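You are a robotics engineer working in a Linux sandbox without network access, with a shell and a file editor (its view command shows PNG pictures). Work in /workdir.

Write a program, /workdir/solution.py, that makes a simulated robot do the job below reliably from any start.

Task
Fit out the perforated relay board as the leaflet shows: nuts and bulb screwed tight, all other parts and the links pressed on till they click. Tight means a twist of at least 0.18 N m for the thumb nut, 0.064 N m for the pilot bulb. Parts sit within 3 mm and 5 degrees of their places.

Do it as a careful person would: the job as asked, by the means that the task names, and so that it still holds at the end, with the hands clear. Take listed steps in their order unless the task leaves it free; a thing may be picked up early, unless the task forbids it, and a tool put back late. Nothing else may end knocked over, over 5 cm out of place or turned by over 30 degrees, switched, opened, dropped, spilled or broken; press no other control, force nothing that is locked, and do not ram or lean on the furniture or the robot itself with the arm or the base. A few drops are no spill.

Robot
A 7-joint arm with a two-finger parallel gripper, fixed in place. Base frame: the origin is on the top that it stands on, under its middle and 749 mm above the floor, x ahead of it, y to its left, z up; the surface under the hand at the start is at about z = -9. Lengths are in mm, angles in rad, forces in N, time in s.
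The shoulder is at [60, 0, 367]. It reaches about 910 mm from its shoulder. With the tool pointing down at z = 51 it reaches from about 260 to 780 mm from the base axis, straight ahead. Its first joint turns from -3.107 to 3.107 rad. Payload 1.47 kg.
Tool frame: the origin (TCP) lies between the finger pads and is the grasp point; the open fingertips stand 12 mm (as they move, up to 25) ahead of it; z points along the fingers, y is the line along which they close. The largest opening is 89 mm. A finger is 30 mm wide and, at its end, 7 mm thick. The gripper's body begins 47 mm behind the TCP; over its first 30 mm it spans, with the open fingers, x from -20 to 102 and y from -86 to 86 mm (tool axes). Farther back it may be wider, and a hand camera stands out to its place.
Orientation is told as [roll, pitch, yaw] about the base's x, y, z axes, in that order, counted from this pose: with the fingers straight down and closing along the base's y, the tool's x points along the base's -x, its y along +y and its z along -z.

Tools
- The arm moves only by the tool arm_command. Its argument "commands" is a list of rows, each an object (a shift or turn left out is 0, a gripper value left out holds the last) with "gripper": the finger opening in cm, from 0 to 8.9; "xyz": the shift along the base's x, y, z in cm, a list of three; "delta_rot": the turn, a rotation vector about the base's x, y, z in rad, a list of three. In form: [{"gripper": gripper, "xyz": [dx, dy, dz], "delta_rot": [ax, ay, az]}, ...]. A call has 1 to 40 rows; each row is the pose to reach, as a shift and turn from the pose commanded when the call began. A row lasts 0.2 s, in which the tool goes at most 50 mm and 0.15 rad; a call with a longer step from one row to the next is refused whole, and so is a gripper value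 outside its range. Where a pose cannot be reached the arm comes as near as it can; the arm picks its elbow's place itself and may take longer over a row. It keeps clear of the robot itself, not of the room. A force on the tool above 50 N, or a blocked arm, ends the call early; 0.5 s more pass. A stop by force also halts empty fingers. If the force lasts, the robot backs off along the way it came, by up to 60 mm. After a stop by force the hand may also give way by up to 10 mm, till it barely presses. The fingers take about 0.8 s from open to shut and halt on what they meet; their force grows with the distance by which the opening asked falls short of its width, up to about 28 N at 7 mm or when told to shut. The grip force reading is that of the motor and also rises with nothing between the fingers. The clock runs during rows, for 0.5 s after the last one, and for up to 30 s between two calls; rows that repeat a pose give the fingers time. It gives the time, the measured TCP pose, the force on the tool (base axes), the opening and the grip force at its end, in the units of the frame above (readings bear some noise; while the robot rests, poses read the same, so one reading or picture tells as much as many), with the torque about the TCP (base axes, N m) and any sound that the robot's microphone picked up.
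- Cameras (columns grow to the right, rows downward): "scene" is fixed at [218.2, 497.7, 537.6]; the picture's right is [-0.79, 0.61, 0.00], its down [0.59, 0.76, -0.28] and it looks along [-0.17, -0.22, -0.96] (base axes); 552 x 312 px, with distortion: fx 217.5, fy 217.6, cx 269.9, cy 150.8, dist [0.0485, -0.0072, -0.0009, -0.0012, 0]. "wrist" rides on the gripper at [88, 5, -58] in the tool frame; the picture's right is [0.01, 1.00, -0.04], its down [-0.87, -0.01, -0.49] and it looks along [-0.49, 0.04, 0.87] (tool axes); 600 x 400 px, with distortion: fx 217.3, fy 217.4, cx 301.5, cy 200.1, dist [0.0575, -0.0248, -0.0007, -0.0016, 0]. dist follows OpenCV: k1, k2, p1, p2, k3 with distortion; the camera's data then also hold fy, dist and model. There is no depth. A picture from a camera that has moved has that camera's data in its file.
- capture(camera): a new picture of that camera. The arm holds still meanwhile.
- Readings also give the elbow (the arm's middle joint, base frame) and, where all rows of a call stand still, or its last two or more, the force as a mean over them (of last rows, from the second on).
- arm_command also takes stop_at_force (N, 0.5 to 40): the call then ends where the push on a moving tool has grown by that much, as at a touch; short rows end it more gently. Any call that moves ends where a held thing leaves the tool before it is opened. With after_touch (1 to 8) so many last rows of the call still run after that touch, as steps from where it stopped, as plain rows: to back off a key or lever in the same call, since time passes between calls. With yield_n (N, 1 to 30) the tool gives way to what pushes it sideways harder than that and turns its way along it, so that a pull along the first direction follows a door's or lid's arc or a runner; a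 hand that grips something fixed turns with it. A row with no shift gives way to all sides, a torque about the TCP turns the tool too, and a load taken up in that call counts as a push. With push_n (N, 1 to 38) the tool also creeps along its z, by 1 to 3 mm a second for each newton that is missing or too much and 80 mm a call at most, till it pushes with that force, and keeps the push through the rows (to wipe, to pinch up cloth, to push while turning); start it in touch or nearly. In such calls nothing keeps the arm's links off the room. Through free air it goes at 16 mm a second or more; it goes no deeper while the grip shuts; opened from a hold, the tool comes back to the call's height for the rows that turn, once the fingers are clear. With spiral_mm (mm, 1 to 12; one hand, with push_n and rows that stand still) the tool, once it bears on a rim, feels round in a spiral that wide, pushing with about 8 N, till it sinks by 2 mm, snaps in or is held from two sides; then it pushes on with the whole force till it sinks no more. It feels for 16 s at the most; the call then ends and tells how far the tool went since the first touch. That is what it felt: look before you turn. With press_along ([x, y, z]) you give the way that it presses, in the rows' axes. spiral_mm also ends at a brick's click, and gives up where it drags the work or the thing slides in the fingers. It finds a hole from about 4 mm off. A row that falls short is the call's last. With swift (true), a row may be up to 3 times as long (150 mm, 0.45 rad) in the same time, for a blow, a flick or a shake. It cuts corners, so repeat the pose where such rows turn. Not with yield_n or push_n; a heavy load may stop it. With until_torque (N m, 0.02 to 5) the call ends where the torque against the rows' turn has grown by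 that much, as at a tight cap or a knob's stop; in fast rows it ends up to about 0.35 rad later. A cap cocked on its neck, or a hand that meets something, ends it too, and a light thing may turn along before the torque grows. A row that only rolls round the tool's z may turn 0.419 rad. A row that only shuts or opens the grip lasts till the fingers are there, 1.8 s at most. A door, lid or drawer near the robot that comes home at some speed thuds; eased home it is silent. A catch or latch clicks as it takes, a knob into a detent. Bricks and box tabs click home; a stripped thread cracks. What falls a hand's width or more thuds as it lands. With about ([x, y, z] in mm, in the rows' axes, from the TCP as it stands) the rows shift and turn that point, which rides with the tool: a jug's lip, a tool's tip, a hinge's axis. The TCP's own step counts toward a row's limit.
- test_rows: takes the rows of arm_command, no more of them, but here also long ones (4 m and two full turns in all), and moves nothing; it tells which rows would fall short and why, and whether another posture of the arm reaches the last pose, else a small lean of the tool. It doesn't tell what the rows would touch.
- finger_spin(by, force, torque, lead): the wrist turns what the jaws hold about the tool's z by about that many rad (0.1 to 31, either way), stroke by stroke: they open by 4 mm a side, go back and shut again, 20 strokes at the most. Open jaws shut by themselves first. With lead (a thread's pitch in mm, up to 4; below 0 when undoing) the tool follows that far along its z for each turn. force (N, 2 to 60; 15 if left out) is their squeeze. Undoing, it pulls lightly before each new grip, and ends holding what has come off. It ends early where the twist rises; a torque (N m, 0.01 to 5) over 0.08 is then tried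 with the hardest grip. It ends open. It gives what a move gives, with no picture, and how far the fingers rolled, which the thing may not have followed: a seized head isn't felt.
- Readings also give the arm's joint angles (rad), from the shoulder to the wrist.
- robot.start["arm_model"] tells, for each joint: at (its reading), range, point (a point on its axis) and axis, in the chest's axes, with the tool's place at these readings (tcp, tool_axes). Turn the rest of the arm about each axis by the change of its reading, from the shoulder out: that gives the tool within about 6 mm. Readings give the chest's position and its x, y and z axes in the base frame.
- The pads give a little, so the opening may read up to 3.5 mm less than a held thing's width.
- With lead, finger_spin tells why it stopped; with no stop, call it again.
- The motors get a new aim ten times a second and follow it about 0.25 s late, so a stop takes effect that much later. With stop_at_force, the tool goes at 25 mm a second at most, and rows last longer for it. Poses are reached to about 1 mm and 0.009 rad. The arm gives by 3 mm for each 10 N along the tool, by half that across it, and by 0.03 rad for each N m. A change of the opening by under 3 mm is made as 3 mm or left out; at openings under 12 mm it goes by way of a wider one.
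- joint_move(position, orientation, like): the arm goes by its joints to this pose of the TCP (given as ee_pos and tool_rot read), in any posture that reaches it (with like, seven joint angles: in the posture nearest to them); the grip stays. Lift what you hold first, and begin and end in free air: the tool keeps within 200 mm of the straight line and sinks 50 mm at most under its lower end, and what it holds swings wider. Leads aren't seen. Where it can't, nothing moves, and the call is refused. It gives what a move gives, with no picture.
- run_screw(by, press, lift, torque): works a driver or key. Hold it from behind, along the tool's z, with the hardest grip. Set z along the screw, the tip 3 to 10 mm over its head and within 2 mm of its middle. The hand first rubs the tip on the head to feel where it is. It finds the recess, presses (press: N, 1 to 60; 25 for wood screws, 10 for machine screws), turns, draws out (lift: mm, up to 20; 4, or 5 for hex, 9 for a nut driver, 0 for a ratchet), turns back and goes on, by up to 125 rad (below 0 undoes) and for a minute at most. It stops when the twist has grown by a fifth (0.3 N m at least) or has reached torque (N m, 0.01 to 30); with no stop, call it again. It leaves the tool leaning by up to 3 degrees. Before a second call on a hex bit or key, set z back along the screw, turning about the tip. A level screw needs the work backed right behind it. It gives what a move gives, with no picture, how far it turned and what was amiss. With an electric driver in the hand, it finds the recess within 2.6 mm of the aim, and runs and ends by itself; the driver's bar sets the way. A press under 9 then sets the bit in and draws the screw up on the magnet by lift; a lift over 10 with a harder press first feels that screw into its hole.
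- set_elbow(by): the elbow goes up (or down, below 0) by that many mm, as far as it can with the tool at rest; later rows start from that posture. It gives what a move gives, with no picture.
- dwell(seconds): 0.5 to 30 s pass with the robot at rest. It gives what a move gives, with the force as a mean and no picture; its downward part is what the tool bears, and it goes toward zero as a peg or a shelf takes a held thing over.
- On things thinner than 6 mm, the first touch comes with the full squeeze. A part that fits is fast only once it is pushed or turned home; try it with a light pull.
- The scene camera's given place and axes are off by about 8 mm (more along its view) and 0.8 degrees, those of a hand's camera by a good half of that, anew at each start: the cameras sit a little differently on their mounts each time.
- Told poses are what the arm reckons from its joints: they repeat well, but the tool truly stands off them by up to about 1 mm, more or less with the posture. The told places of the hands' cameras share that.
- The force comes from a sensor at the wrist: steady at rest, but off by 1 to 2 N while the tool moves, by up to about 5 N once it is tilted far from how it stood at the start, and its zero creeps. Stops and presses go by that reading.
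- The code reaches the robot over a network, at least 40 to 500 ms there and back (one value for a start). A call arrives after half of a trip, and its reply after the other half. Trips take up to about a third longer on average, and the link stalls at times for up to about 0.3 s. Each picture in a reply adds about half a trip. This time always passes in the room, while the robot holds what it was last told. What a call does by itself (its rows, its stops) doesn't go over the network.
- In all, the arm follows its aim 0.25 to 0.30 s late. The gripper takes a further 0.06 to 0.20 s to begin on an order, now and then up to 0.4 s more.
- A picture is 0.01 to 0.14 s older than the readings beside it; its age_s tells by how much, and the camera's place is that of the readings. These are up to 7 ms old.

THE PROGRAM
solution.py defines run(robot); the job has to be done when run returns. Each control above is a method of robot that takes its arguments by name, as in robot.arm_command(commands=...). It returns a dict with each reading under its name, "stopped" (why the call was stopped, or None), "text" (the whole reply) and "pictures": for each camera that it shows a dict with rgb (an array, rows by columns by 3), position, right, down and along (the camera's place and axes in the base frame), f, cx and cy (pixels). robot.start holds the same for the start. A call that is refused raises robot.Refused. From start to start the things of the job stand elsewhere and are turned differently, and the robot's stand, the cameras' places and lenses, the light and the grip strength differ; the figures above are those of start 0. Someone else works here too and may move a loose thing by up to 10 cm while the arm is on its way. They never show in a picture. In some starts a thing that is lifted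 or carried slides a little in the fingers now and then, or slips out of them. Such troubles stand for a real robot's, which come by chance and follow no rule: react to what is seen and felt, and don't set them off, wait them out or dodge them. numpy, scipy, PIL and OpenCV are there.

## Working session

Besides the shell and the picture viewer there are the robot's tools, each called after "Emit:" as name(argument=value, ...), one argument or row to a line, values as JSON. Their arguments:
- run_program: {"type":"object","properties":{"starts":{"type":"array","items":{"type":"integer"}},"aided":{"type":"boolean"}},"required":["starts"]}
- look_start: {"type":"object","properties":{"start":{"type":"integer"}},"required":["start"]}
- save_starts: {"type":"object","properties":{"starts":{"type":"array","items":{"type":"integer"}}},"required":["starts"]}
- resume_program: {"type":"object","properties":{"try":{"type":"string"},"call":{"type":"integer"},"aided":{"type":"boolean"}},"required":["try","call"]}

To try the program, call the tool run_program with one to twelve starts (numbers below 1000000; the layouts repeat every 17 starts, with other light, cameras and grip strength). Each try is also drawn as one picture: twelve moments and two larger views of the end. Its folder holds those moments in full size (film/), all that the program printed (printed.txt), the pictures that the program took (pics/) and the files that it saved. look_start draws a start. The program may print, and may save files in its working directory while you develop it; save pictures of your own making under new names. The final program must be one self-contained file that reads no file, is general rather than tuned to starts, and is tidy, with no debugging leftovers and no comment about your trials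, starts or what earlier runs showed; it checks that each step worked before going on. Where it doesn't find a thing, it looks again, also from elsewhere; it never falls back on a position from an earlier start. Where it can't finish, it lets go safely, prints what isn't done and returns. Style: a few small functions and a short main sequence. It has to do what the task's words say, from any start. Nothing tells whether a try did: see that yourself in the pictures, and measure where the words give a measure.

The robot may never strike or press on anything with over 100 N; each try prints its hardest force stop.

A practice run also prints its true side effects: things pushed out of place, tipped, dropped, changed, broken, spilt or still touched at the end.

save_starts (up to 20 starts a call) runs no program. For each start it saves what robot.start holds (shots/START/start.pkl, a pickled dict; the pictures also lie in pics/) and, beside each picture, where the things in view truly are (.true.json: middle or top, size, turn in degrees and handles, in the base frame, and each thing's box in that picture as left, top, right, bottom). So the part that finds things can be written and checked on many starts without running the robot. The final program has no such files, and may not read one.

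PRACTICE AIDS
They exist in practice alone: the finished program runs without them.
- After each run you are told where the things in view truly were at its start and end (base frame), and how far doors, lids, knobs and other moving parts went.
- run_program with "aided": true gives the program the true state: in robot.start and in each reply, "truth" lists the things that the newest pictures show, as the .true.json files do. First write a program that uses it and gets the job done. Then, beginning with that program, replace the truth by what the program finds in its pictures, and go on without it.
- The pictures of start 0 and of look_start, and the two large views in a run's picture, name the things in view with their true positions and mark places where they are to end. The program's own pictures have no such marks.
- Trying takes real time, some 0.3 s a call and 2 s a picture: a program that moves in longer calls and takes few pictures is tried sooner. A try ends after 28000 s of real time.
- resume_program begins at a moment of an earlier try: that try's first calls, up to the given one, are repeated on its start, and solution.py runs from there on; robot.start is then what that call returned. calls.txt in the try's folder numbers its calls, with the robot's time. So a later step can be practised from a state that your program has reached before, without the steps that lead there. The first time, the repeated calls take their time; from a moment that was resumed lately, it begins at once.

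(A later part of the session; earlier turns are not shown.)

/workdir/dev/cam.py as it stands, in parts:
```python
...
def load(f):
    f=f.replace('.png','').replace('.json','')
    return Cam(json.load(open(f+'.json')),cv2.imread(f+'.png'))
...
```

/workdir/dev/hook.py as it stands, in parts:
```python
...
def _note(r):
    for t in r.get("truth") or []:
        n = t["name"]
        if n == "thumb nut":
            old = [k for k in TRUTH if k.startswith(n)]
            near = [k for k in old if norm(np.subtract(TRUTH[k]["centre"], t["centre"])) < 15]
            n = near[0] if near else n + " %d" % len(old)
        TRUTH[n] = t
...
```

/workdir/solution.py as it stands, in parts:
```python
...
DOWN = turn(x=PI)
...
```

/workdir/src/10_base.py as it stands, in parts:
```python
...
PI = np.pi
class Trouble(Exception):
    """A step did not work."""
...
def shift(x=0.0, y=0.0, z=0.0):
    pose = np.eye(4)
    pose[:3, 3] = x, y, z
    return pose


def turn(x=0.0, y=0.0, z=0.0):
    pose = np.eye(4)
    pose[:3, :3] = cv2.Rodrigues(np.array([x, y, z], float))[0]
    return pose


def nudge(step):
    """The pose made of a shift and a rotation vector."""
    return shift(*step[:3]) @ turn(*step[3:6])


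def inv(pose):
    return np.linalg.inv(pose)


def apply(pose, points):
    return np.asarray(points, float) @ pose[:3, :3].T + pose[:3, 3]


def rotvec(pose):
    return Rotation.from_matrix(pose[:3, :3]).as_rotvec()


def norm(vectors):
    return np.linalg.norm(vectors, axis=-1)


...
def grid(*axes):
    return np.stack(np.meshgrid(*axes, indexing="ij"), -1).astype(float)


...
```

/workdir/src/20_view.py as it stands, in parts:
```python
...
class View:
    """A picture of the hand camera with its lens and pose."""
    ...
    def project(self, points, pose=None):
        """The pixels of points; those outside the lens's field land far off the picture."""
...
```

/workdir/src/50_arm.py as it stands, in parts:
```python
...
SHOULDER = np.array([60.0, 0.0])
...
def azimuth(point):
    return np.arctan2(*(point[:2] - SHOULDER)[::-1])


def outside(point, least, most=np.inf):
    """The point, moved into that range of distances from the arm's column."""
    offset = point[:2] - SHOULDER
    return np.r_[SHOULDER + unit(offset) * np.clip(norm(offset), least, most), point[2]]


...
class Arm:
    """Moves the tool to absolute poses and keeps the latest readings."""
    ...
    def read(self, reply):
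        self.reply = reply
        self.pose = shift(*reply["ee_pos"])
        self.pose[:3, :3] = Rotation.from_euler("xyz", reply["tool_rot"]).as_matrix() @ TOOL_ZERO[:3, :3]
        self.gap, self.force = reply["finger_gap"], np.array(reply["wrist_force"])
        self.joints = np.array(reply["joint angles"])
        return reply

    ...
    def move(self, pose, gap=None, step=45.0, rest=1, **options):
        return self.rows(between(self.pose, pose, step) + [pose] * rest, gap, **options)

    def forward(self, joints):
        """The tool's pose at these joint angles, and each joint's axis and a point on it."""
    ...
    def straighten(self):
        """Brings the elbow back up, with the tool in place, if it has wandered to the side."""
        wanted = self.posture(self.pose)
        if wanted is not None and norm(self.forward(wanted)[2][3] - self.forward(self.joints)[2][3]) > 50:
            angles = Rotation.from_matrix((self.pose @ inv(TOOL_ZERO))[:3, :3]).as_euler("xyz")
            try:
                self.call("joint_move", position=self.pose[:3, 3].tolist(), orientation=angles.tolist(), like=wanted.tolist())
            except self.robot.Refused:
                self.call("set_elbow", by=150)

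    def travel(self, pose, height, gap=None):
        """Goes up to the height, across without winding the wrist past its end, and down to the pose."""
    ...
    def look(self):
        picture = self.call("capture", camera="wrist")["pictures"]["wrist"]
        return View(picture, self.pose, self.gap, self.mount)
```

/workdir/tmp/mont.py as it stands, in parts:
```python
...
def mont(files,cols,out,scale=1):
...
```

Emit:
run_program(
  starts=[12,15,10,3],
  aided=true,
)

```text
start 12: the program ran to its end; ended at 50 s after 32 calls; force stops 0; side effects: none; picture: runs/010_start12/film.png
truly, at the start (base frame, mm): mounting rail middle [227.0, -287.0, 15.0], turned -30.0 degrees; thumb nut middle [61.0, -267.0, 6.0], turned -139.0 degrees; grey overload relay middle [490.0, 60.0, 38.0], turned -126.0 degrees; red dial cover middle [591.0, 221.0, 2.0], turned -147.0 degrees; blue terminal link middle [423.0, 258.0, 23.0], turned -120.0 degrees; red terminal link middle [386.0, 194.0, 23.0], turned -120.0 degrees; blue overload relay middle [578.0, 144.0, 38.0], turned -137.0 degrees; yellow terminal link middle [405.0, 226.0, 23.0], turned -120.0 degrees; green terminal link middle [367.0, 162.0, 23.0], turned -120.0 degrees; grey terminal block middle [194.0, -325.0, 19.0], turned -146.0 degrees; blue terminal block middle [138.0, -357.0, 19.0], turned -91.0 degrees; green terminal block middle [55.0, -385.0, 19.0], turned -97.0 degrees; safety breaker middle [459.0, 201.0, 14.0], turned 142.0 degrees; surface switch middle [292.0, -419.0, 8.0], turned 147.0 degrees; fuse base middle [494.0, 277.0, 7.0], turned -132.0 degrees; fuse carrier middle [188.0, -462.0, 20.0], turned -120.0 degrees
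truly, at the end (base frame, mm): mounting rail middle [227.0, -287.0, 15.0], turned -30.0 degrees; thumb nut middle [61.0, -267.0, 6.0], turned -139.0 degrees; thumb nut middle [93.0, -331.0, 6.0], turned -115.0 degrees; grey overload relay middle [490.0, 60.0, 38.0], turned -126.0 degrees; blue overload relay middle [578.0, 144.0, 38.0], turned -137.0 degrees; white dial cover middle [663.0, 155.0, 2.0], turned -84.0 degrees; grey terminal block middle [194.0, -325.0, 19.0], turned -146.0 degrees; blue terminal block middle [138.0, -357.0, 19.0], turned -91.0 degrees; green terminal block middle [55.0, -385.0, 19.0], turned -97.0 degrees; safety breaker middle [459.0, 201.0, 14.0], turned 142.0 degrees; surface switch middle [292.0, -419.0, 8.0], turned 147.0 degrees; fuse base middle [494.0, 277.0, 7.0], turned -132.0 degrees; fuse carrier middle [188.0, -462.0, 20.0], turned -120.0 degrees; batten lampholder middle [395.0, 95.0, 12.0], turned -125.0 degrees; pilot bulb middle [233.0, -488.0, 30.0], turned -120.0 degrees

start 15: the program ran to its end; ended at 52 s after 32 calls; force stops 0; side effects: none; picture: runs/010_start15/film.png
truly, at the start (base frame, mm): mounting rail middle [325.0, 31.0, 13.0], turned -8.0 degrees; thumb nut middle [189.0, 3.0, 3.0], turned -129.0 degrees; thumb nut middle [336.0, -68.0, 3.0], turned -115.0 degrees; grey overload relay middle [463.0, 454.0, 36.0], turned -79.0 degrees; red dial cover middle [334.0, 546.0, -1.0], turned -124.0 degrees; blue terminal link middle [296.0, 611.0, 21.0], turned -98.0 degrees; red terminal link middle [281.0, 499.0, 21.0], turned -98.0 degrees; blue overload relay middle [480.0, 540.0, 36.0], turned -96.0 degrees; yellow terminal link middle [291.0, 574.0, 21.0], turned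 -98.0 degrees; green terminal link middle [286.0, 536.0, 21.0], turned -98.0 degrees; grey terminal block middle [159.0, -138.0, 16.0], turned -112.0 degrees; blue terminal block middle [292.0, -96.0, 16.0], turned -97.0 degrees; green terminal block middle [290.0, -40.0, 16.0], turned -117.0 degrees; safety breaker middle [347.0, 435.0, 11.0], turned -112.0 degrees; surface switch middle [380.0, 499.0, 5.0], turned -106.0 degrees; fuse base middle [370.0, 639.0, 4.0], turned -107.0 degrees
truly, at the end (base frame, mm): mounting rail middle [325.0, 31.0, 13.0], turned -8.0 degrees; thumb nut middle [189.0, 3.0, 3.0], turned -129.0 degrees; thumb nut middle [336.0, -68.0, 3.0], turned -115.0 degrees; grey overload relay middle [463.0, 454.0, 36.0], turned -79.0 degrees; red dial cover middle [334.0, 546.0, -1.0], turned -124.0 degrees; blue terminal link middle [296.0, 611.0, 21.0], turned -98.0 degrees; red terminal link middle [281.0, 499.0, 21.0], turned -98.0 degrees; blue overload relay middle [480.0, 540.0, 36.0], turned -96.0 degrees; yellow terminal link middle [291.0, 574.0, 21.0], turned -98.0 degrees; green terminal link middle [286.0, 536.0, 21.0], turned -98.0 degrees; grey terminal block middle [159.0, -138.0, 16.0], turned -112.0 degrees; blue terminal block middle [292.0, -96.0, 16.0], turned -97.0 degrees; green terminal block middle [290.0, -40.0, 16.0], turned -117.0 degrees; safety breaker middle [347.0, 435.0, 11.0], turned -112.0 degrees; surface switch middle [380.0, 499.0, 5.0], turned -106.0 degrees; fuse base middle [370.0, 639.0, 4.0], turned -107.0 degrees

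start 10: the program ran to its end; ended at 51 s after 33 calls; force stops 0; side effects: none; picture: runs/010_start10/film.png
truly, at the start (base frame, mm): mounting rail middle [345.0, -512.0, 17.0], turned 4.0 degrees; thumb nut middle [462.0, 74.0, 7.0], turned -46.0 degrees; thumb nut middle [242.0, -616.0, 7.0], turned -128.0 degrees; grey overload relay middle [452.0, -92.0, 42.0], turned -92.0 degrees; red dial cover middle [107.0, -461.0, 4.0], turned -96.0 degrees; blue terminal link middle [237.0, 52.0, 27.0], turned -89.0 degrees; red terminal link middle [239.0, -28.0, 27.0], turned -89.0 degrees; blue overload relay middle [459.0, 15.0, 42.0], turned -106.0 degrees; white dial cover middle [414.0, 88.0, 4.0], turned -74.0 degrees; yellow terminal link middle [238.0, 12.0, 27.0], turned -89.0 degrees; green terminal link middle [240.0, -68.0, 27.0], turned -89.0 degrees; grey terminal block middle [303.0, -686.0, 21.0], turned -82.0 degrees; blue terminal block middle [376.0, -570.0, 21.0], turned -48.0 degrees; green terminal block middle [297.0, -614.0, 21.0], turned -87.0 degrees; safety breaker middle [337.0, -91.0, 16.0], turned -86.0 degrees; surface switch middle [347.0, 5.0, 9.0], turned -97.0 degrees
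truly, at the end (base frame, mm): mounting rail middle [345.0, -512.0, 17.0], turned 4.0 degrees; thumb nut middle [242.0, -616.0, 7.0], turned -128.0 degrees; grey overload relay middle [452.0, -92.0, 42.0], turned -92.0 degrees; red dial cover middle [107.0, -461.0, 4.0], turned -96.0 degrees; blue terminal link middle [237.0, 52.0, 27.0], turned -89.0 degrees; red terminal link middle [239.0, -28.0, 27.0], turned -89.0 degrees; blue overload relay middle [459.0, 15.0, 42.0], turned -106.0 degrees; white dial cover middle [414.0, 88.0, 4.0], turned -74.0 degrees; yellow terminal link middle [238.0, 12.0, 27.0], turned -89.0 degrees; green terminal link middle [240.0, -68.0, 27.0], turned -89.0 degrees; grey terminal block middle [303.0, -686.0, 21.0], turned -82.0 degrees; blue terminal block middle [376.0, -570.0, 21.0], turned -48.0 degrees; green terminal block middle [297.0, -614.0, 21.0], turned -87.0 degrees; safety breaker middle [337.0, -91.0, 16.0], turned -86.0 degrees; surface switch middle [347.0, 5.0, 9.0], turned -97.0 degrees; fuse base middle [326.0, 125.0, 9.0], turned -64.0 degrees

start 3: the program ran to its end; ended at 53 s after 33 calls; force stops 0; side effects: none; picture: runs/010_start3/film.png
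truly, at the start (base frame, mm): mounting rail middle [330.0, 91.0, 7.0], turned 36.0 degrees; thumb nut middle [273.0, -41.0, 1.0], turned -22.0 degrees; thumb nut middle [310.0, -85.0, 1.0], turned -73.0 degrees; grey overload relay middle [221.0, 589.0, 34.0], turned -66.0 degrees; red dial cover middle [129.0, 688.0, -3.0], turned -31.0 degrees; blue overload relay middle [221.0, 487.0, 34.0], turned -43.0 degrees; grey terminal block middle [364.0, 47.0, 14.0], turned -42.0 degrees; blue terminal block middle [435.0, -79.0, 14.0], turned 124.0 degrees; green terminal block middle [414.0, -34.0, 14.0], turned 94.0 degrees; safety breaker middle [128.0, 419.0, 9.0], turned -66.0 degrees; surface switch middle [70.0, 478.0, 3.0], turned -72.0 degrees; fuse base middle [21.0, 609.0, 2.0], turned -40.0 degrees; fuse carrier middle [486.0, -38.0, 15.0], turned -60.0 degrees; batten lampholder middle [455.0, 74.0, 8.0], turned -83.0 degrees; pilot bulb middle [532.0, -11.0, 25.0], turned -60.0 degrees; relay board leaflet middle [484.0, 408.0, 131.0], turned -61.0 degrees
truly, at the end (base frame, mm): mounting rail middle [330.0, 91.0, 7.0], turned 36.0 degrees; thumb nut middle [273.0, -41.0, 1.0], turned -22.0 degrees; thumb nut middle [310.0, -85.0, 1.0], turned -73.0 degrees; grey overload relay middle [221.0, 589.0, 34.0], turned -66.0 degrees; red dial cover middle [129.0, 688.0, -3.0], turned -31.0 degrees; blue terminal link middle [-23.0, 524.0, 19.0], turned -60.0 degrees; red terminal link middle [15.0, 459.0, 19.0], turned -60.0 degrees; blue overload relay middle [221.0, 487.0, 34.0], turned -43.0 degrees; white dial cover middle [24.0, 520.0, -3.0], turned -53.0 degrees; yellow terminal link middle [-4.0, 492.0, 19.0], turned -60.0 degrees; green terminal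 link middle [34.0, 427.0, 19.0], turned -60.0 degrees; grey terminal block middle [364.0, 47.0, 14.0], turned -42.0 degrees; blue terminal block middle [435.0, -79.0, 14.0], turned 124.0 degrees; green terminal block middle [414.0, -34.0, 14.0], turned 94.0 degrees; safety breaker middle [128.0, 419.0, 9.0], turned -66.0 degrees; surface switch middle [70.0, 478.0, 3.0], turned -72.0 degrees
```

```bash
cd /workdir; grep -v capture runs/010*15/log.txt | sed -e 's/n[0-9].*->//' -e 's/F \[.*J/J/' -e 's/mean force.*//' -e 's/position.*->//'| cut -c1-150
```

```text
1 1 1.2 arm_com  [92.9 350.7 350.1] [0.0 0.0 -0.002] J [1.4 -0.4 0.1 2.4 0.0 1.2 -1.7] |  | 
2 3 6.3 arm_com  [331.9 280.3 350.1] [-0.002 0.002 -2.339] J [0.7 -0.3 0.1 2.3 0.0 1.2 -0.0] |  | 
4 5 9.5 arm_com  [449.9 -0.3 350.1] [0.002 -0.004 3.14] J [0.3 -0.3 -0.3 2.3 -0.1 1.2 0.1] |  | 
6 7 12.6 arm_com  [331.6 -279.5 349.8] [-0.002 0.0 2.339] J [-0.1 -0.4 -0.7 2.3 -0.2 1.2 0.2] |  | 
7 8 14.3 joint_m  [331.5 -279.1 349.3] [-0.004 0.002 2.339] J [-0.8 -0.3 -0.0 2.3 0.0 1.2 0.0] |  | 
9 12 19.3 arm_com  [327.9 295.8 108.3] [0.003 0.452 1.675] J [-1.3 -0.7 2.2 2.2 0.3 0.9 2.2] |  | 
11 14 22.7 arm_com  [332.5 244.2 119.9] [-0.004 -0.003 2.772] J [-1.6 -0.2 2.4 2.6 0.3 0.4 0.9] |  | 
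13 16 26.0 arm_com  [354.5 263.6 116.5] [0.007 -0.253 -2.415] J [-1.9 -0.4 2.6 2.3 0.3 0.8 -0.2] |  | 
15 19 29.8 arm_com  [346.4 193.4 108.4] [0.0 0.454 -1.315] J [-2.1 -0.2 2.6 2.7 1.2 0.6 -2.4] |  | 
17 21 33.1 arm_com  [332.4 243.8 119.8] [-0.004 -0.005 -0.208] J [-1.8 -0.1 2.5 2.6 0.2 0.4 -2.3] |  | 
19 24 38.1 arm_com  [294.9 552.0 230.4] [-0.004 0.003 -1.974] J [-1.5 -0.6 2.6 1.6 0.4 1.1 -0.2] |  | 
21 25 40.2 arm_com  [429.2 547.1 229.8] [0.007 -0.002 -2.161] J [-1.8 -0.8 2.5 1.2 0.5 1.2 -0.2] |  | 
23 27 42.2 arm_com  [506.0 472.1 229.8] [-0.002 0.007 -2.332] J [-1.9 -0.8 2.5 1.3 0.5 1.2 -0.2] |  | 
25 29 44.7 arm_com  [392.9 235.7 230.1] [-0.004 -0.005 -2.518] J [-1.5 0.1 2.1 2.4 -0.1 0.8 0.1] |  | 
27 31 47.3 arm_com  [436.4 -23.3 229.8] [0.005 -0.002 3.077] J [-2.1 0.4 2.0 2.5 -0.5 0.9 0.4] |  | 
29 32 49.9 arm_com  [382.0 -196.9 230.3] [0.002 0.002 2.588] J [-2.4 0.5 1.9 2.5 -0.6 0.9 0.4] |  | 
31 34 51.8 arm_com  [338.6 -77.0 229.6] [0.0 -0.002 2.873] J [-2.6 0.7 2.3 2.8 -0.7 1.0 0.5] |  | 
```

```bash
cd /workdir; cat > dev/off.py <<'E'
import glob,pickle,os,sys,json,time
sys.path.insert(0,'/workdir')
from tmp.mont import mont
for _f in sorted(glob.glob('/workdir/src/*.py')):
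    exec(compile(open(_f).read(),_f,'exec'),globals())
np.set_printoptions(precision=2,suppress=True,linewidth=200)
def loadv(f,mount=None):
    d=pickle.load(open(f,'rb')); p=dict(d['picture']); p['rgb']=cv2.imdecode(p['rgb'],1)
    v=View(p,d['tool'],d['gap'],d['mount'] if mount is None else mount); v.truth=d['truth']; v.file=f; return v
def views(run,mount=None): return [loadv(f,mount) for f in sorted(glob.glob(f'/workdir/runs/{run}/v*.pkl'))]
def bgr(im,gain=1.3): return np.clip(im[...,::-1]*gain,0,255).astype(np.uint8).copy()
def ortho(v,pose,xs,ys,z=0,img=None):
    "picture with X to the right and Y up"
    P=grid(xs,ys[::-1],[z])[:,:,0].transpose(1,0,2)
    uv=v.project(apply(pose,P)).astype(np.float32)
    return cv2.remap(v.rgb if img is None else img,uv[...,0],uv[...,1],cv2.INTER_CUBIC)
E
cat > tmp/t1.py <<'E'
exec(open('/workdir/dev/off.py').read())
V=views('010_start12')
for v in V[:8]: print((inv(v.tool)@v.told)[:3,3],rotvec(inv(v.tool)@v.told)*1000)
ims=[]
for r in ['010_start12','010_start15','010_start10','010_start3']:
    V=views(r)
    ims+=[bgr(ortho(v,turn(z=-PI/2),np.arange(-600,600,3),np.arange(-100,700,3),5)) for v in V[:3]]
mont(ims,3,'tmp/a.png')
E
python3 tmp/t1.py
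```

```text
[ 90.16  -6.67 -66.6 ] [-443.56 -521.92 1435.8 ]
[ 90.46  -6.98 -66.55] [-443.28 -520.3  1437.12]
[ 90.34  -7.05 -66.7 ] [-443.03 -521.72 1435.71]
[ 90.39  -6.56 -66.36] [-444.42 -522.47 1436.03]
[ 90.17  -6.9  -66.67] [-442.97 -521.21 1436.12]
[ 90.22  -6.58 -66.36] [-441.68 -522.28 1436.91]
[ 90.41  -6.68 -66.11] [-445.03 -521.09 1437.4 ]
[ 90.4   -6.71 -66.49] [-444.96 -521.35 1437.26]
```

View /workdir/tmp/a.png

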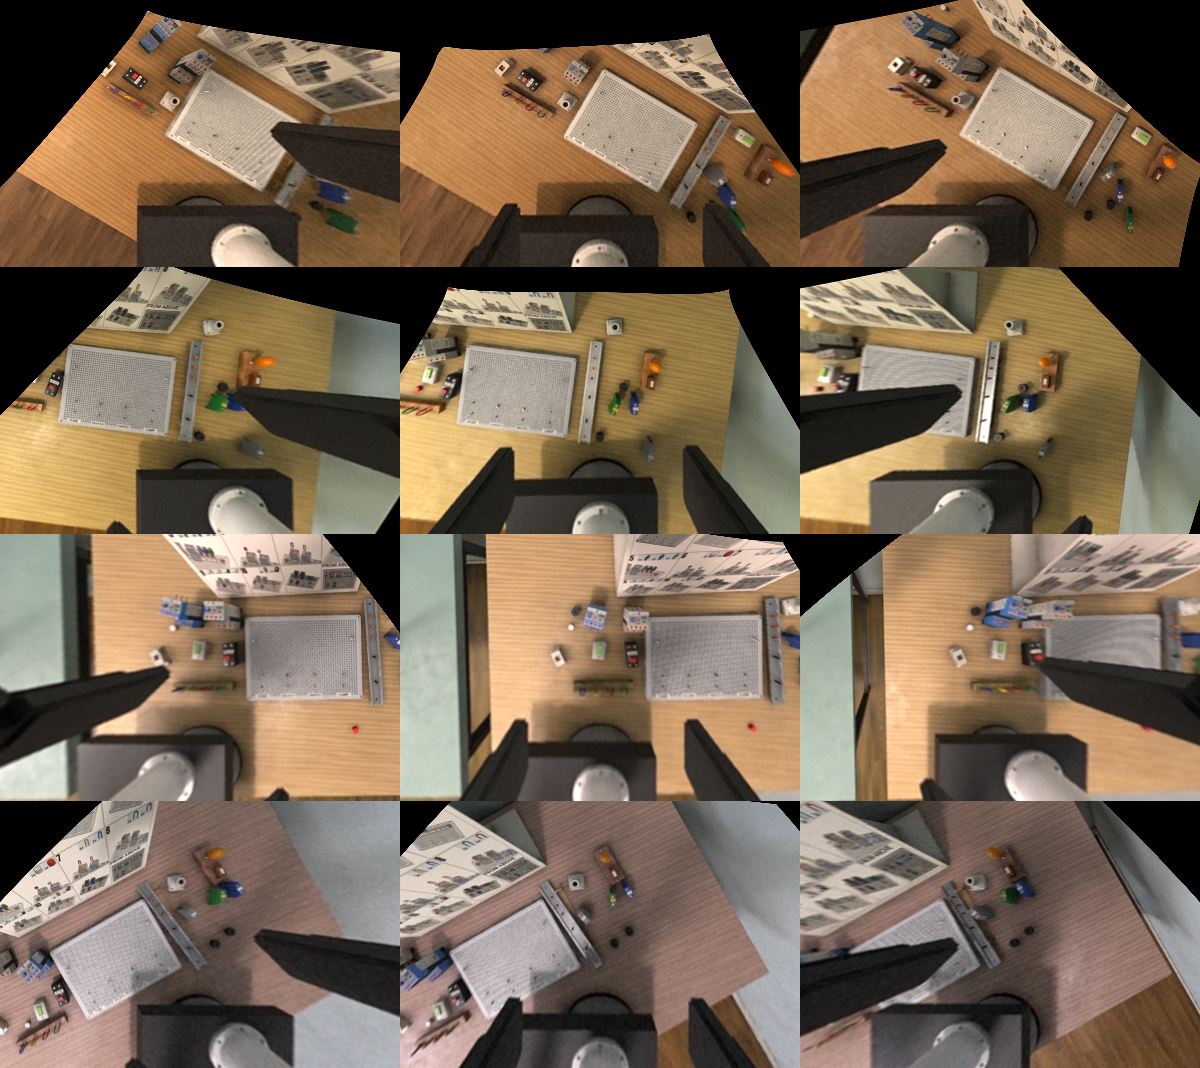

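```bash
cd /workdir; cat >> src/20_view.py <<'E'
    def sample(self, image, points):
        """What an image of this view holds at a 2-D array of points; nan off the picture."""
        pixels = np.clip(self.project(points), -9, 9999).astype(np.float32)
        return cv2.remap(image, pixels[..., 0], pixels[..., 1], cv2.INTER_LINEAR, borderValue=(np.nan,) * 4)

E
cat > src/40_board.py <<'E'

# ---------------------------------------------------------------- finding the board

PITCH, COLUMNS, ROWS = 7.5, 43, 31


def dark_spots(view, plane):
    """The small dark spots that the view shows on a plane, in the plane's x and y."""
    points = grid(np.arange(-200, 200, .8), np.arange(-160, 160, .8), [0])[:, :, 0]
    grey = np.log(view.sample(view.rgb.mean(2), apply(plane, points)) + 10)
    depth = cv2.GaussianBlur(grey, (0, 0), 3.0) - cv2.GaussianBlur(grey, (0, 0), 1.5)
    depth = np.nan_to_num(depth)
    i, j = np.nonzero(((depth == ndimage.maximum_filter(depth, 7)) & (depth > 0.015))[1:-1, 1:-1])
    middle = depth[i + 1, j + 1]
    offsets = [(a - b) / (2 * (a + b - 2 * middle) - 1e-9)
               for a, b in ((depth[i, j + 1], depth[i + 2, j + 1]), (depth[i + 1, j], depth[i + 1, j + 2]))]
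    return points[i + 1, j + 1, :2] + 0.8 * np.transpose(offsets)


def number_holes(spots):
    """Those spots that belong to the board's grid of holes, with their places on the board."""
    z = spots @ [1, 1j]
    waves = np.outer(2 * PI / PITCH / np.arange(.85, 1.15, .004), np.exp(1j * np.arange(-.12, .12, .004))).ravel()
    phases = np.outer(waves, z[::3])
    wave = waves[np.argmax(abs(np.exp(1j * phases.real).sum(1)) + abs(np.exp(1j * phases.imag).sum(1)))]
    index = np.c_[(wave * z).real, (wave * z).imag]
    index = (index - np.angle(np.exp(1j * index).sum(0))) / (2 * PI)
    for limit in (0.3, 0.2, 0.15):
        good = norm(index - index.round()) < limit
        index = cv2.perspectiveTransform(spots[None], cv2.findHomography(spots[good], index[good].round())[0])[0]
    good = (norm(index - index.round()) < 0.12) & (abs(index).max(1) < 39)
    spots, index = spots[good], index[good].round().astype(int) + 40
    taken = np.zeros((81, 81), np.float32)
    taken[tuple(index.T)] = 1
    number_holes.taken = taken
    counts = cv2.matchTemplate(taken, np.ones((COLUMNS, ROWS), np.float32), cv2.TM_CCORR)
    index = index - np.unravel_index(counts.argmax(), counts.shape) - (np.array([COLUMNS, ROWS]) - 1) / 2
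    inside = (abs(index) < np.array([COLUMNS, ROWS]) / 2).all(1)
    return spots[inside], index[inside] * PITCH

E
cat > tmp/t1.py <<'E'
exec(open('/workdir/dev/off.py').read())
ims=[]
for r,B in [('010_start12',shift(314,-92,9)@turn(z=-2.094)),('010_start10',shift(330,-310,9)@turn(z=-1.55))]:
  V=views(r)
  for v in V[3:8]:
    t=time.time();sp=dark_spots(v,B); a,b=number_holes(sp); tk=number_holes.taken
    print(len(sp),len(a),time.time()-t,(tk.sum(1)>6).sum(),(tk.sum(0)>6).sum())
    im=bgr(ortho(v,B,np.arange(-200,200,1),np.arange(-160,160,1)))
    for x,y in a: im[int(159.5-y),int(x+200.5)]=(0,0,255)
    ims.append(im)
  ims.append(cv2.resize((tk.T[::-1]*255).astype(np.uint8),None,fx=3.9,fy=3.9,interpolation=0))
mont(ims,4,'tmp/a.png')
E
python3 tmp/t1.py
```

```text
1596 1178 0.3852672576904297 44 33
1551 1179 0.2130739688873291 46 33
1628 1240 0.20813488960266113 47 33
1581 1144 0.1893303394317627 41 33
1611 1205 0.2015542984008789 46 33
1814 1248 0.23207759857177734 47 33
1764 1297 0.22317957878112793 47 33
1597 1186 0.21317672729492188 47 33
1851 1275 0.23523354530334473 47 33
1780 1273 0.22282052040100098 47 33
```

View /workdir/tmp/a.png

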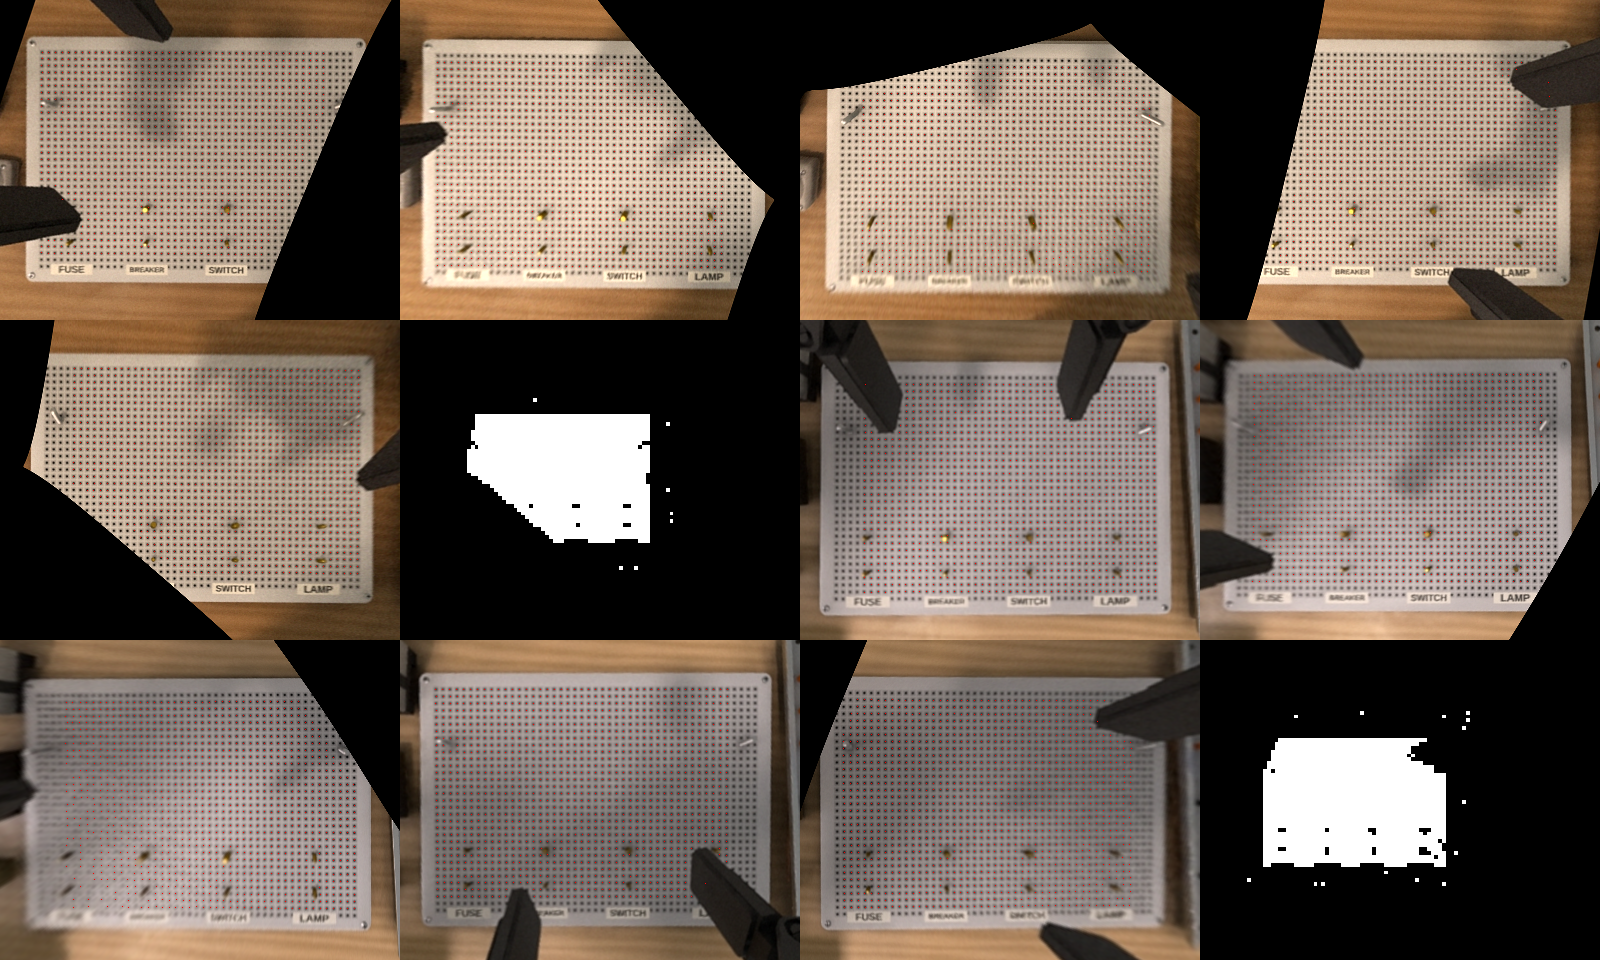

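```bash
cd /workdir; cat > src/40_board.py <<'E'

# ---------------------------------------------------------------- finding the board

PITCH, HOLES = 6.8, np.array([47, 33])


def spot_board(views):
    """The rough pose of the board's top: the grey rectangle with table all round it."""
    points = grid(np.arange(-100, 800, 4), np.arange(-700, 700, 4), [5])[:, :, 0]
    near = abs(norm(points[..., :2]) - 370) < 170
    maps = []
    for view in views:
        logs = np.log(view.sample(cv2.GaussianBlur(view.rgb, (0, 0), 1.5), points) + 5)
        logs -= np.nanmedian(logs[near], 0)
        grey = np.clip((logs[..., 2] - logs[..., 0]) / 0.1 - 1, -1, 1)
        maps.append(np.where(logs.mean(2) > -0.6, grey, 0))
    greyness, best = sum(maps).astype(np.float32), (-np.inf,)
    for yaw in np.arange(-PI, 0, 0.03):
        x, y = abs(grid(*[np.arange(-248, 249, 4)] * 2) @ turn(z=yaw)[:2, :2]).transpose(2, 0, 1)
        edge = np.maximum(x - 172, y - 124)
        score = cv2.filter2D(greyness, -1, (edge < -6) - 2.0 * (abs(edge - 20) < 14), borderType=cv2.BORDER_CONSTANT)
        best = max(best, (score.max(), yaw, score.argmax()))
    pose = shift(*points.reshape(-1, 3)[best[2]]) @ turn(z=best[1])
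    return pose if inv(pose)[1, 3] < 0 else pose @ turn(z=PI)


def dark_spots(view, plane):
    """The small dark spots that the view shows on a plane, in the plane's x and y."""
    points = grid(np.arange(-200, 200, .8), np.arange(-160, 160, .8), [0])[:, :, 0]
    grey = np.log(view.sample(view.rgb.mean(2), apply(plane, points)) + 10)
    depth = np.nan_to_num(cv2.GaussianBlur(grey, (0, 0), 3.0) - cv2.GaussianBlur(grey, (0, 0), 1.5))
    i, j = np.nonzero(((depth == ndimage.maximum_filter(depth, 7)) & (depth > 0.015))[1:-1, 1:-1])
    middle = depth[i + 1, j + 1]
    offsets = [(a - b) / (2 * (a + b - 2 * middle) - 1e-9)
               for a, b in ((depth[i, j + 1], depth[i + 2, j + 1]), (depth[i + 1, j], depth[i + 1, j + 2]))]
    return points[i + 1, j + 1, :2] + 0.8 * np.transpose(offsets)


def find_holes(view, plane):
    """The pixels of the board's holes and their places on the board."""
    def pixels(spots):
        return view.project(apply(plane, np.insert(spots, 2, 0, -1)))

    spots = dark_spots(view, plane)
    z = spots @ [1, 1j]
    waves = np.outer(2 * PI / PITCH / np.arange(.8, 1.25, .005), np.exp(1j * np.arange(-.15, .15, .005))).ravel()
    phases = np.outer(waves, z[::4])
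    wave = waves[np.argmax(abs(np.exp(1j * phases.real).sum(1)) + abs(np.exp(1j * phases.imag).sum(1)))]
    index = np.c_[(wave * z).real, (wave * z).imag]
    index = (index - np.angle(np.exp(1j * index).sum(0))) / (2 * PI) + 40
    for limit in (0.3, 0.2, 0.15, 0.12):
        good = (norm(index - index.round()) < limit) & (abs(index - 40).max(1) < 39)
        if good.sum() < 400:
            raise Trouble("the board's holes are not in view")
        warp = cv2.findHomography(spots[good], index[good].round())[0]
        index = cv2.perspectiveTransform(spots[None], warp)[0]
    spots, index = spots[good], index[good].round().astype(int)
    nodes = pixels(cv2.perspectiveTransform(grid(range(81), range(81)), inv(warp)))
    votes = np.float32(-0.3) * (abs(nodes - view.centre) < view.centre - 12).all(2)
    votes[tuple(index.T)] = 1
    counts = cv2.matchTemplate(votes, np.ones(HOLES, np.float32), cv2.TM_CCORR)
    index = index - np.unravel_index(counts.argmax(), counts.shape) - (HOLES - 1) / 2
    inside = (abs(index) < HOLES / 2).all(1)
    return pixels(spots[inside]), np.insert(index[inside] * PITCH, 2, 0, 1)


def board_in_camera(view, plane):
    """The pose of a board of nominal size in the camera's frame."""
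    pixels, places = find_holes(view, plane)
    fit = least_squares(lambda step: (view.project(apply(plane @ nudge(step), places)) - pixels).ravel(),
                        np.zeros(6), loss="soft_l1", f_scale=0.2)
    board_in_camera.res = fit.fun
    return inv(view.pose) @ plane @ nudge(fit.x)


def calibrate(views, plane):
    """The pose of the board's top, the size of all things and the error of the camera's mount."""
    seen = [board_in_camera(view, plane) for view in views]

    def misfit(x):
        errors = [x[:6] / [5, 5, 5, .01, .01, .01], x[9:11] / 0.002]
        for view, board in zip(views, seen):
            sized = shift(*board[:3, 3] * x[12]) @ board
            error = inv(plane @ nudge(x[6:12])) @ view.told @ nudge(x) @ sized
            errors += [error[:3, 3] / 0.3, rotvec(error) / 0.0015]
        return np.concatenate(errors)

    fit = least_squares(misfit, np.zeros(13), loss="soft_l1", f_scale=3, x_scale="jac")
    calibrate.fit = fit
    return plane @ nudge(fit.x[6:12]), 1 + fit.x[12], nudge(fit.x)

E
cat > tmp/t1.py <<'E'
exec(open('/workdir/dev/off.py').read())
for r in ['010_start12','010_start15','010_start10','010_start3']:
  V=views(r); t=time.time()
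  B=spot_board(V[:3]); B2,s,M=calibrate(V[3:8],B); f=calibrate.fit
  T=pickle.load(open(f'runs/{r}/truth.pkl','rb'))
  print(r,time.time()-t,'s',s,'rail/s',T['mounting rail']['size'][0]/s,'top',B2[2,3]-T['safety breaker']['foot_top_z'][0],'px',board_in_camera.res.std())
  k=np.array([1,1,1,1e3,1e3,1e3]*2+[1e3])
  print(' x',f.x*k);print(' sd',np.sqrt(np.diag(inv(f.jac.T@f.jac)))*k);print(f.fun[8:].reshape(-1,6)*[.3,.3,.3,1.5,1.5,1.5])
  pickle.dump((B2,s,M),open(f'tmp/cal_{r}.pkl','wb'))
E
python3 tmp/t1.py
```

```text
010_start12 1.8211541175842285 s 0.962028188091309 rail/s 302.48593918786537 top 16.24517432443107 px 0.10028592781072175
 x [ -0.07  -3.32  -0.34  -1.71   1.72   2.99   0.34   1.76   8.25   0.6    0.41 -11.1  -37.97]
 sd [ 0.43  0.81  4.91  0.7   1.3   2.23  0.15  0.16  0.6   0.65  0.68  2.49 23.14]
[[-0.02 -0.05 -0.01  0.11  1.01  0.73]
 [-0.04  0.01  0.18  0.35 -0.42 -0.21]
 [-0.07 -0.03 -0.17  0.6   0.01 -0.41]
 [ 0.04  0.2  -0.12 -0.13 -0.89  0.37]
 [ 0.09 -0.13  0.13 -0.59  0.53 -0.47]]
010_start15 2.1327383518218994 s 0.9506520930891619 rail/s 314.52095059128715 top 16.59669977628571 px 0.10745276422220058
 x [ -3.9    3.37   0.36   2.73   6.01   9.86   8.77   1.73   5.6    0.19  -0.18  -1.69 -49.35]
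 sd [ 0.34  0.42  4.96  0.7   1.06  2.34  0.16  0.19  0.53  0.66  0.66  2.47 23.9 ]
[[ 0.01 -0.02  0.   -0.2   0.59  0.72]
 [-0.07 -0.04 -0.09  0.2  -0.33 -0.35]
 [ 0.06  0.1  -0.18  0.15  0.55 -0.2 ]
 [ 0.05 -0.1   0.14  0.55 -0.81  0.11]
 [-0.05  0.06  0.13 -0.6  -0.11 -0.27]]
010_start10 2.262927293777466 s 0.9834077343428569 rail/s 319.29787516855805 top 17.142514972910362 px 0.07721099948848907
 x [  0.74   1.76  -0.06  -9.61  -3.11  -0.48   5.54  -3.1   10.14   0.24   1.46 -27.27 -16.59]
 sd [ 0.45  0.25  4.94  0.68  1.01  2.35  0.19  0.19  0.58  0.66  0.66  2.46 23.79]
[[ 0.1   0.12  0.1   0.09  0.33  0.12]
 [-0.06  0.03  0.13  0.08  0.34 -0.24]
 [ 0.14 -0.2   0.    0.23 -0.5  -0.25]
 [-0.1   0.07 -0.02 -0.61  0.04  0.45]
 [-0.09 -0.03 -0.22  0.33  0.59 -0.08]]
010_start3 2.1807284355163574 s 0.9336656999851061 rail/s 318.1010076783776 top 16.342755535569754 px 0.06966667614101257
 x [ -1.01  -2.05  -0.14  -2.06  -0.02  -3.85 -46.04   0.92   3.34  -1.26  -0.89 -36.23 -66.33]
 sd [ 0.26  0.25  4.97  0.69  1.03  2.36  0.44  0.33  0.55  0.65  0.67  2.49 22.61]
[[ 0.    0.03 -0.01 -0.2   0.4   0.29]
 [ 0.01 -0.07 -0.11 -0.12 -0.44 -0.31]
 [-0.02  0.06  0.22  0.39  0.23  0.05]
 [-0.04  0.04 -0.08 -0.19 -0.6   0.09]
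 [ 0.05 -0.06 -0.03 -0.58 -0.11 -0.13]]
```

```bash
cd /workdir
python3 - <<'E'
s=open('src/50_arm.py').read()
s=s.replace("norm(self.forward(wanted)[2][3] - self.forward(self.joints)[2][3]) > 50","abs(wanted - self.joints)[:3].max() > 0.6")
open('src/50_arm.py','w').write(s)
E
cat > dev/x_survey.py <<'E'
def run(robot):
    arm = Arm(robot); _note(robot.start)
    arm.move(shift(z=max(0, 350 - arm.pose[2, 3])) @ arm.pose)
    azs = (-.8, 0, .8); V = []
    for az in (azs if azimuth(arm.pose[:3, 3]) < 0 else azs[::-1]):
        arm.travel(shift(*SHOULDER, 350) @ turn(z=az) @ shift(390) @ DOWN, 340)
        arm.straighten()
        V.append(arm.look())
    B = spot_board(V); V = []
    for x, spin, lean, d in ((0, -2.1, .45, 170), (-70, -1.1, 0, 80), (0, 0, -.25, 120), (0, 1.1, .45, 170), (70, 2.1, 0, 80)):
        c = outside(apply(B, (x, 0, 0)), 250)
        P = shift(*c) @ turn(z=azimuth(c) + spin) @ DOWN @ turn(y=lean) @ shift(0, 0, -d)
        arm.travel(P, 100); arm.straighten(); V.append(arm.look())
    B, s, arm.mount = calibrate(V, B)
    for x, y in [(-300, -80), (-430, 110), (-250, 140), (0, 60), (250, 140), (430, 110), (300, -80)]:
        p = outside(apply(B, (x, y, 220)), 290, 660)
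        arm.travel(shift(*p) @ turn(z=azimuth(p)) @ DOWN, 190); arm.look()
    _pk.dump(TRUTH, open("truth.pkl", "wb")); _pk.dump((B, s, arm.mount), open("cal.pkl", "wb"))
E
cat src/*.py dev/hook.py dev/x_survey.py > solution.py
```

```text
(no output)
```

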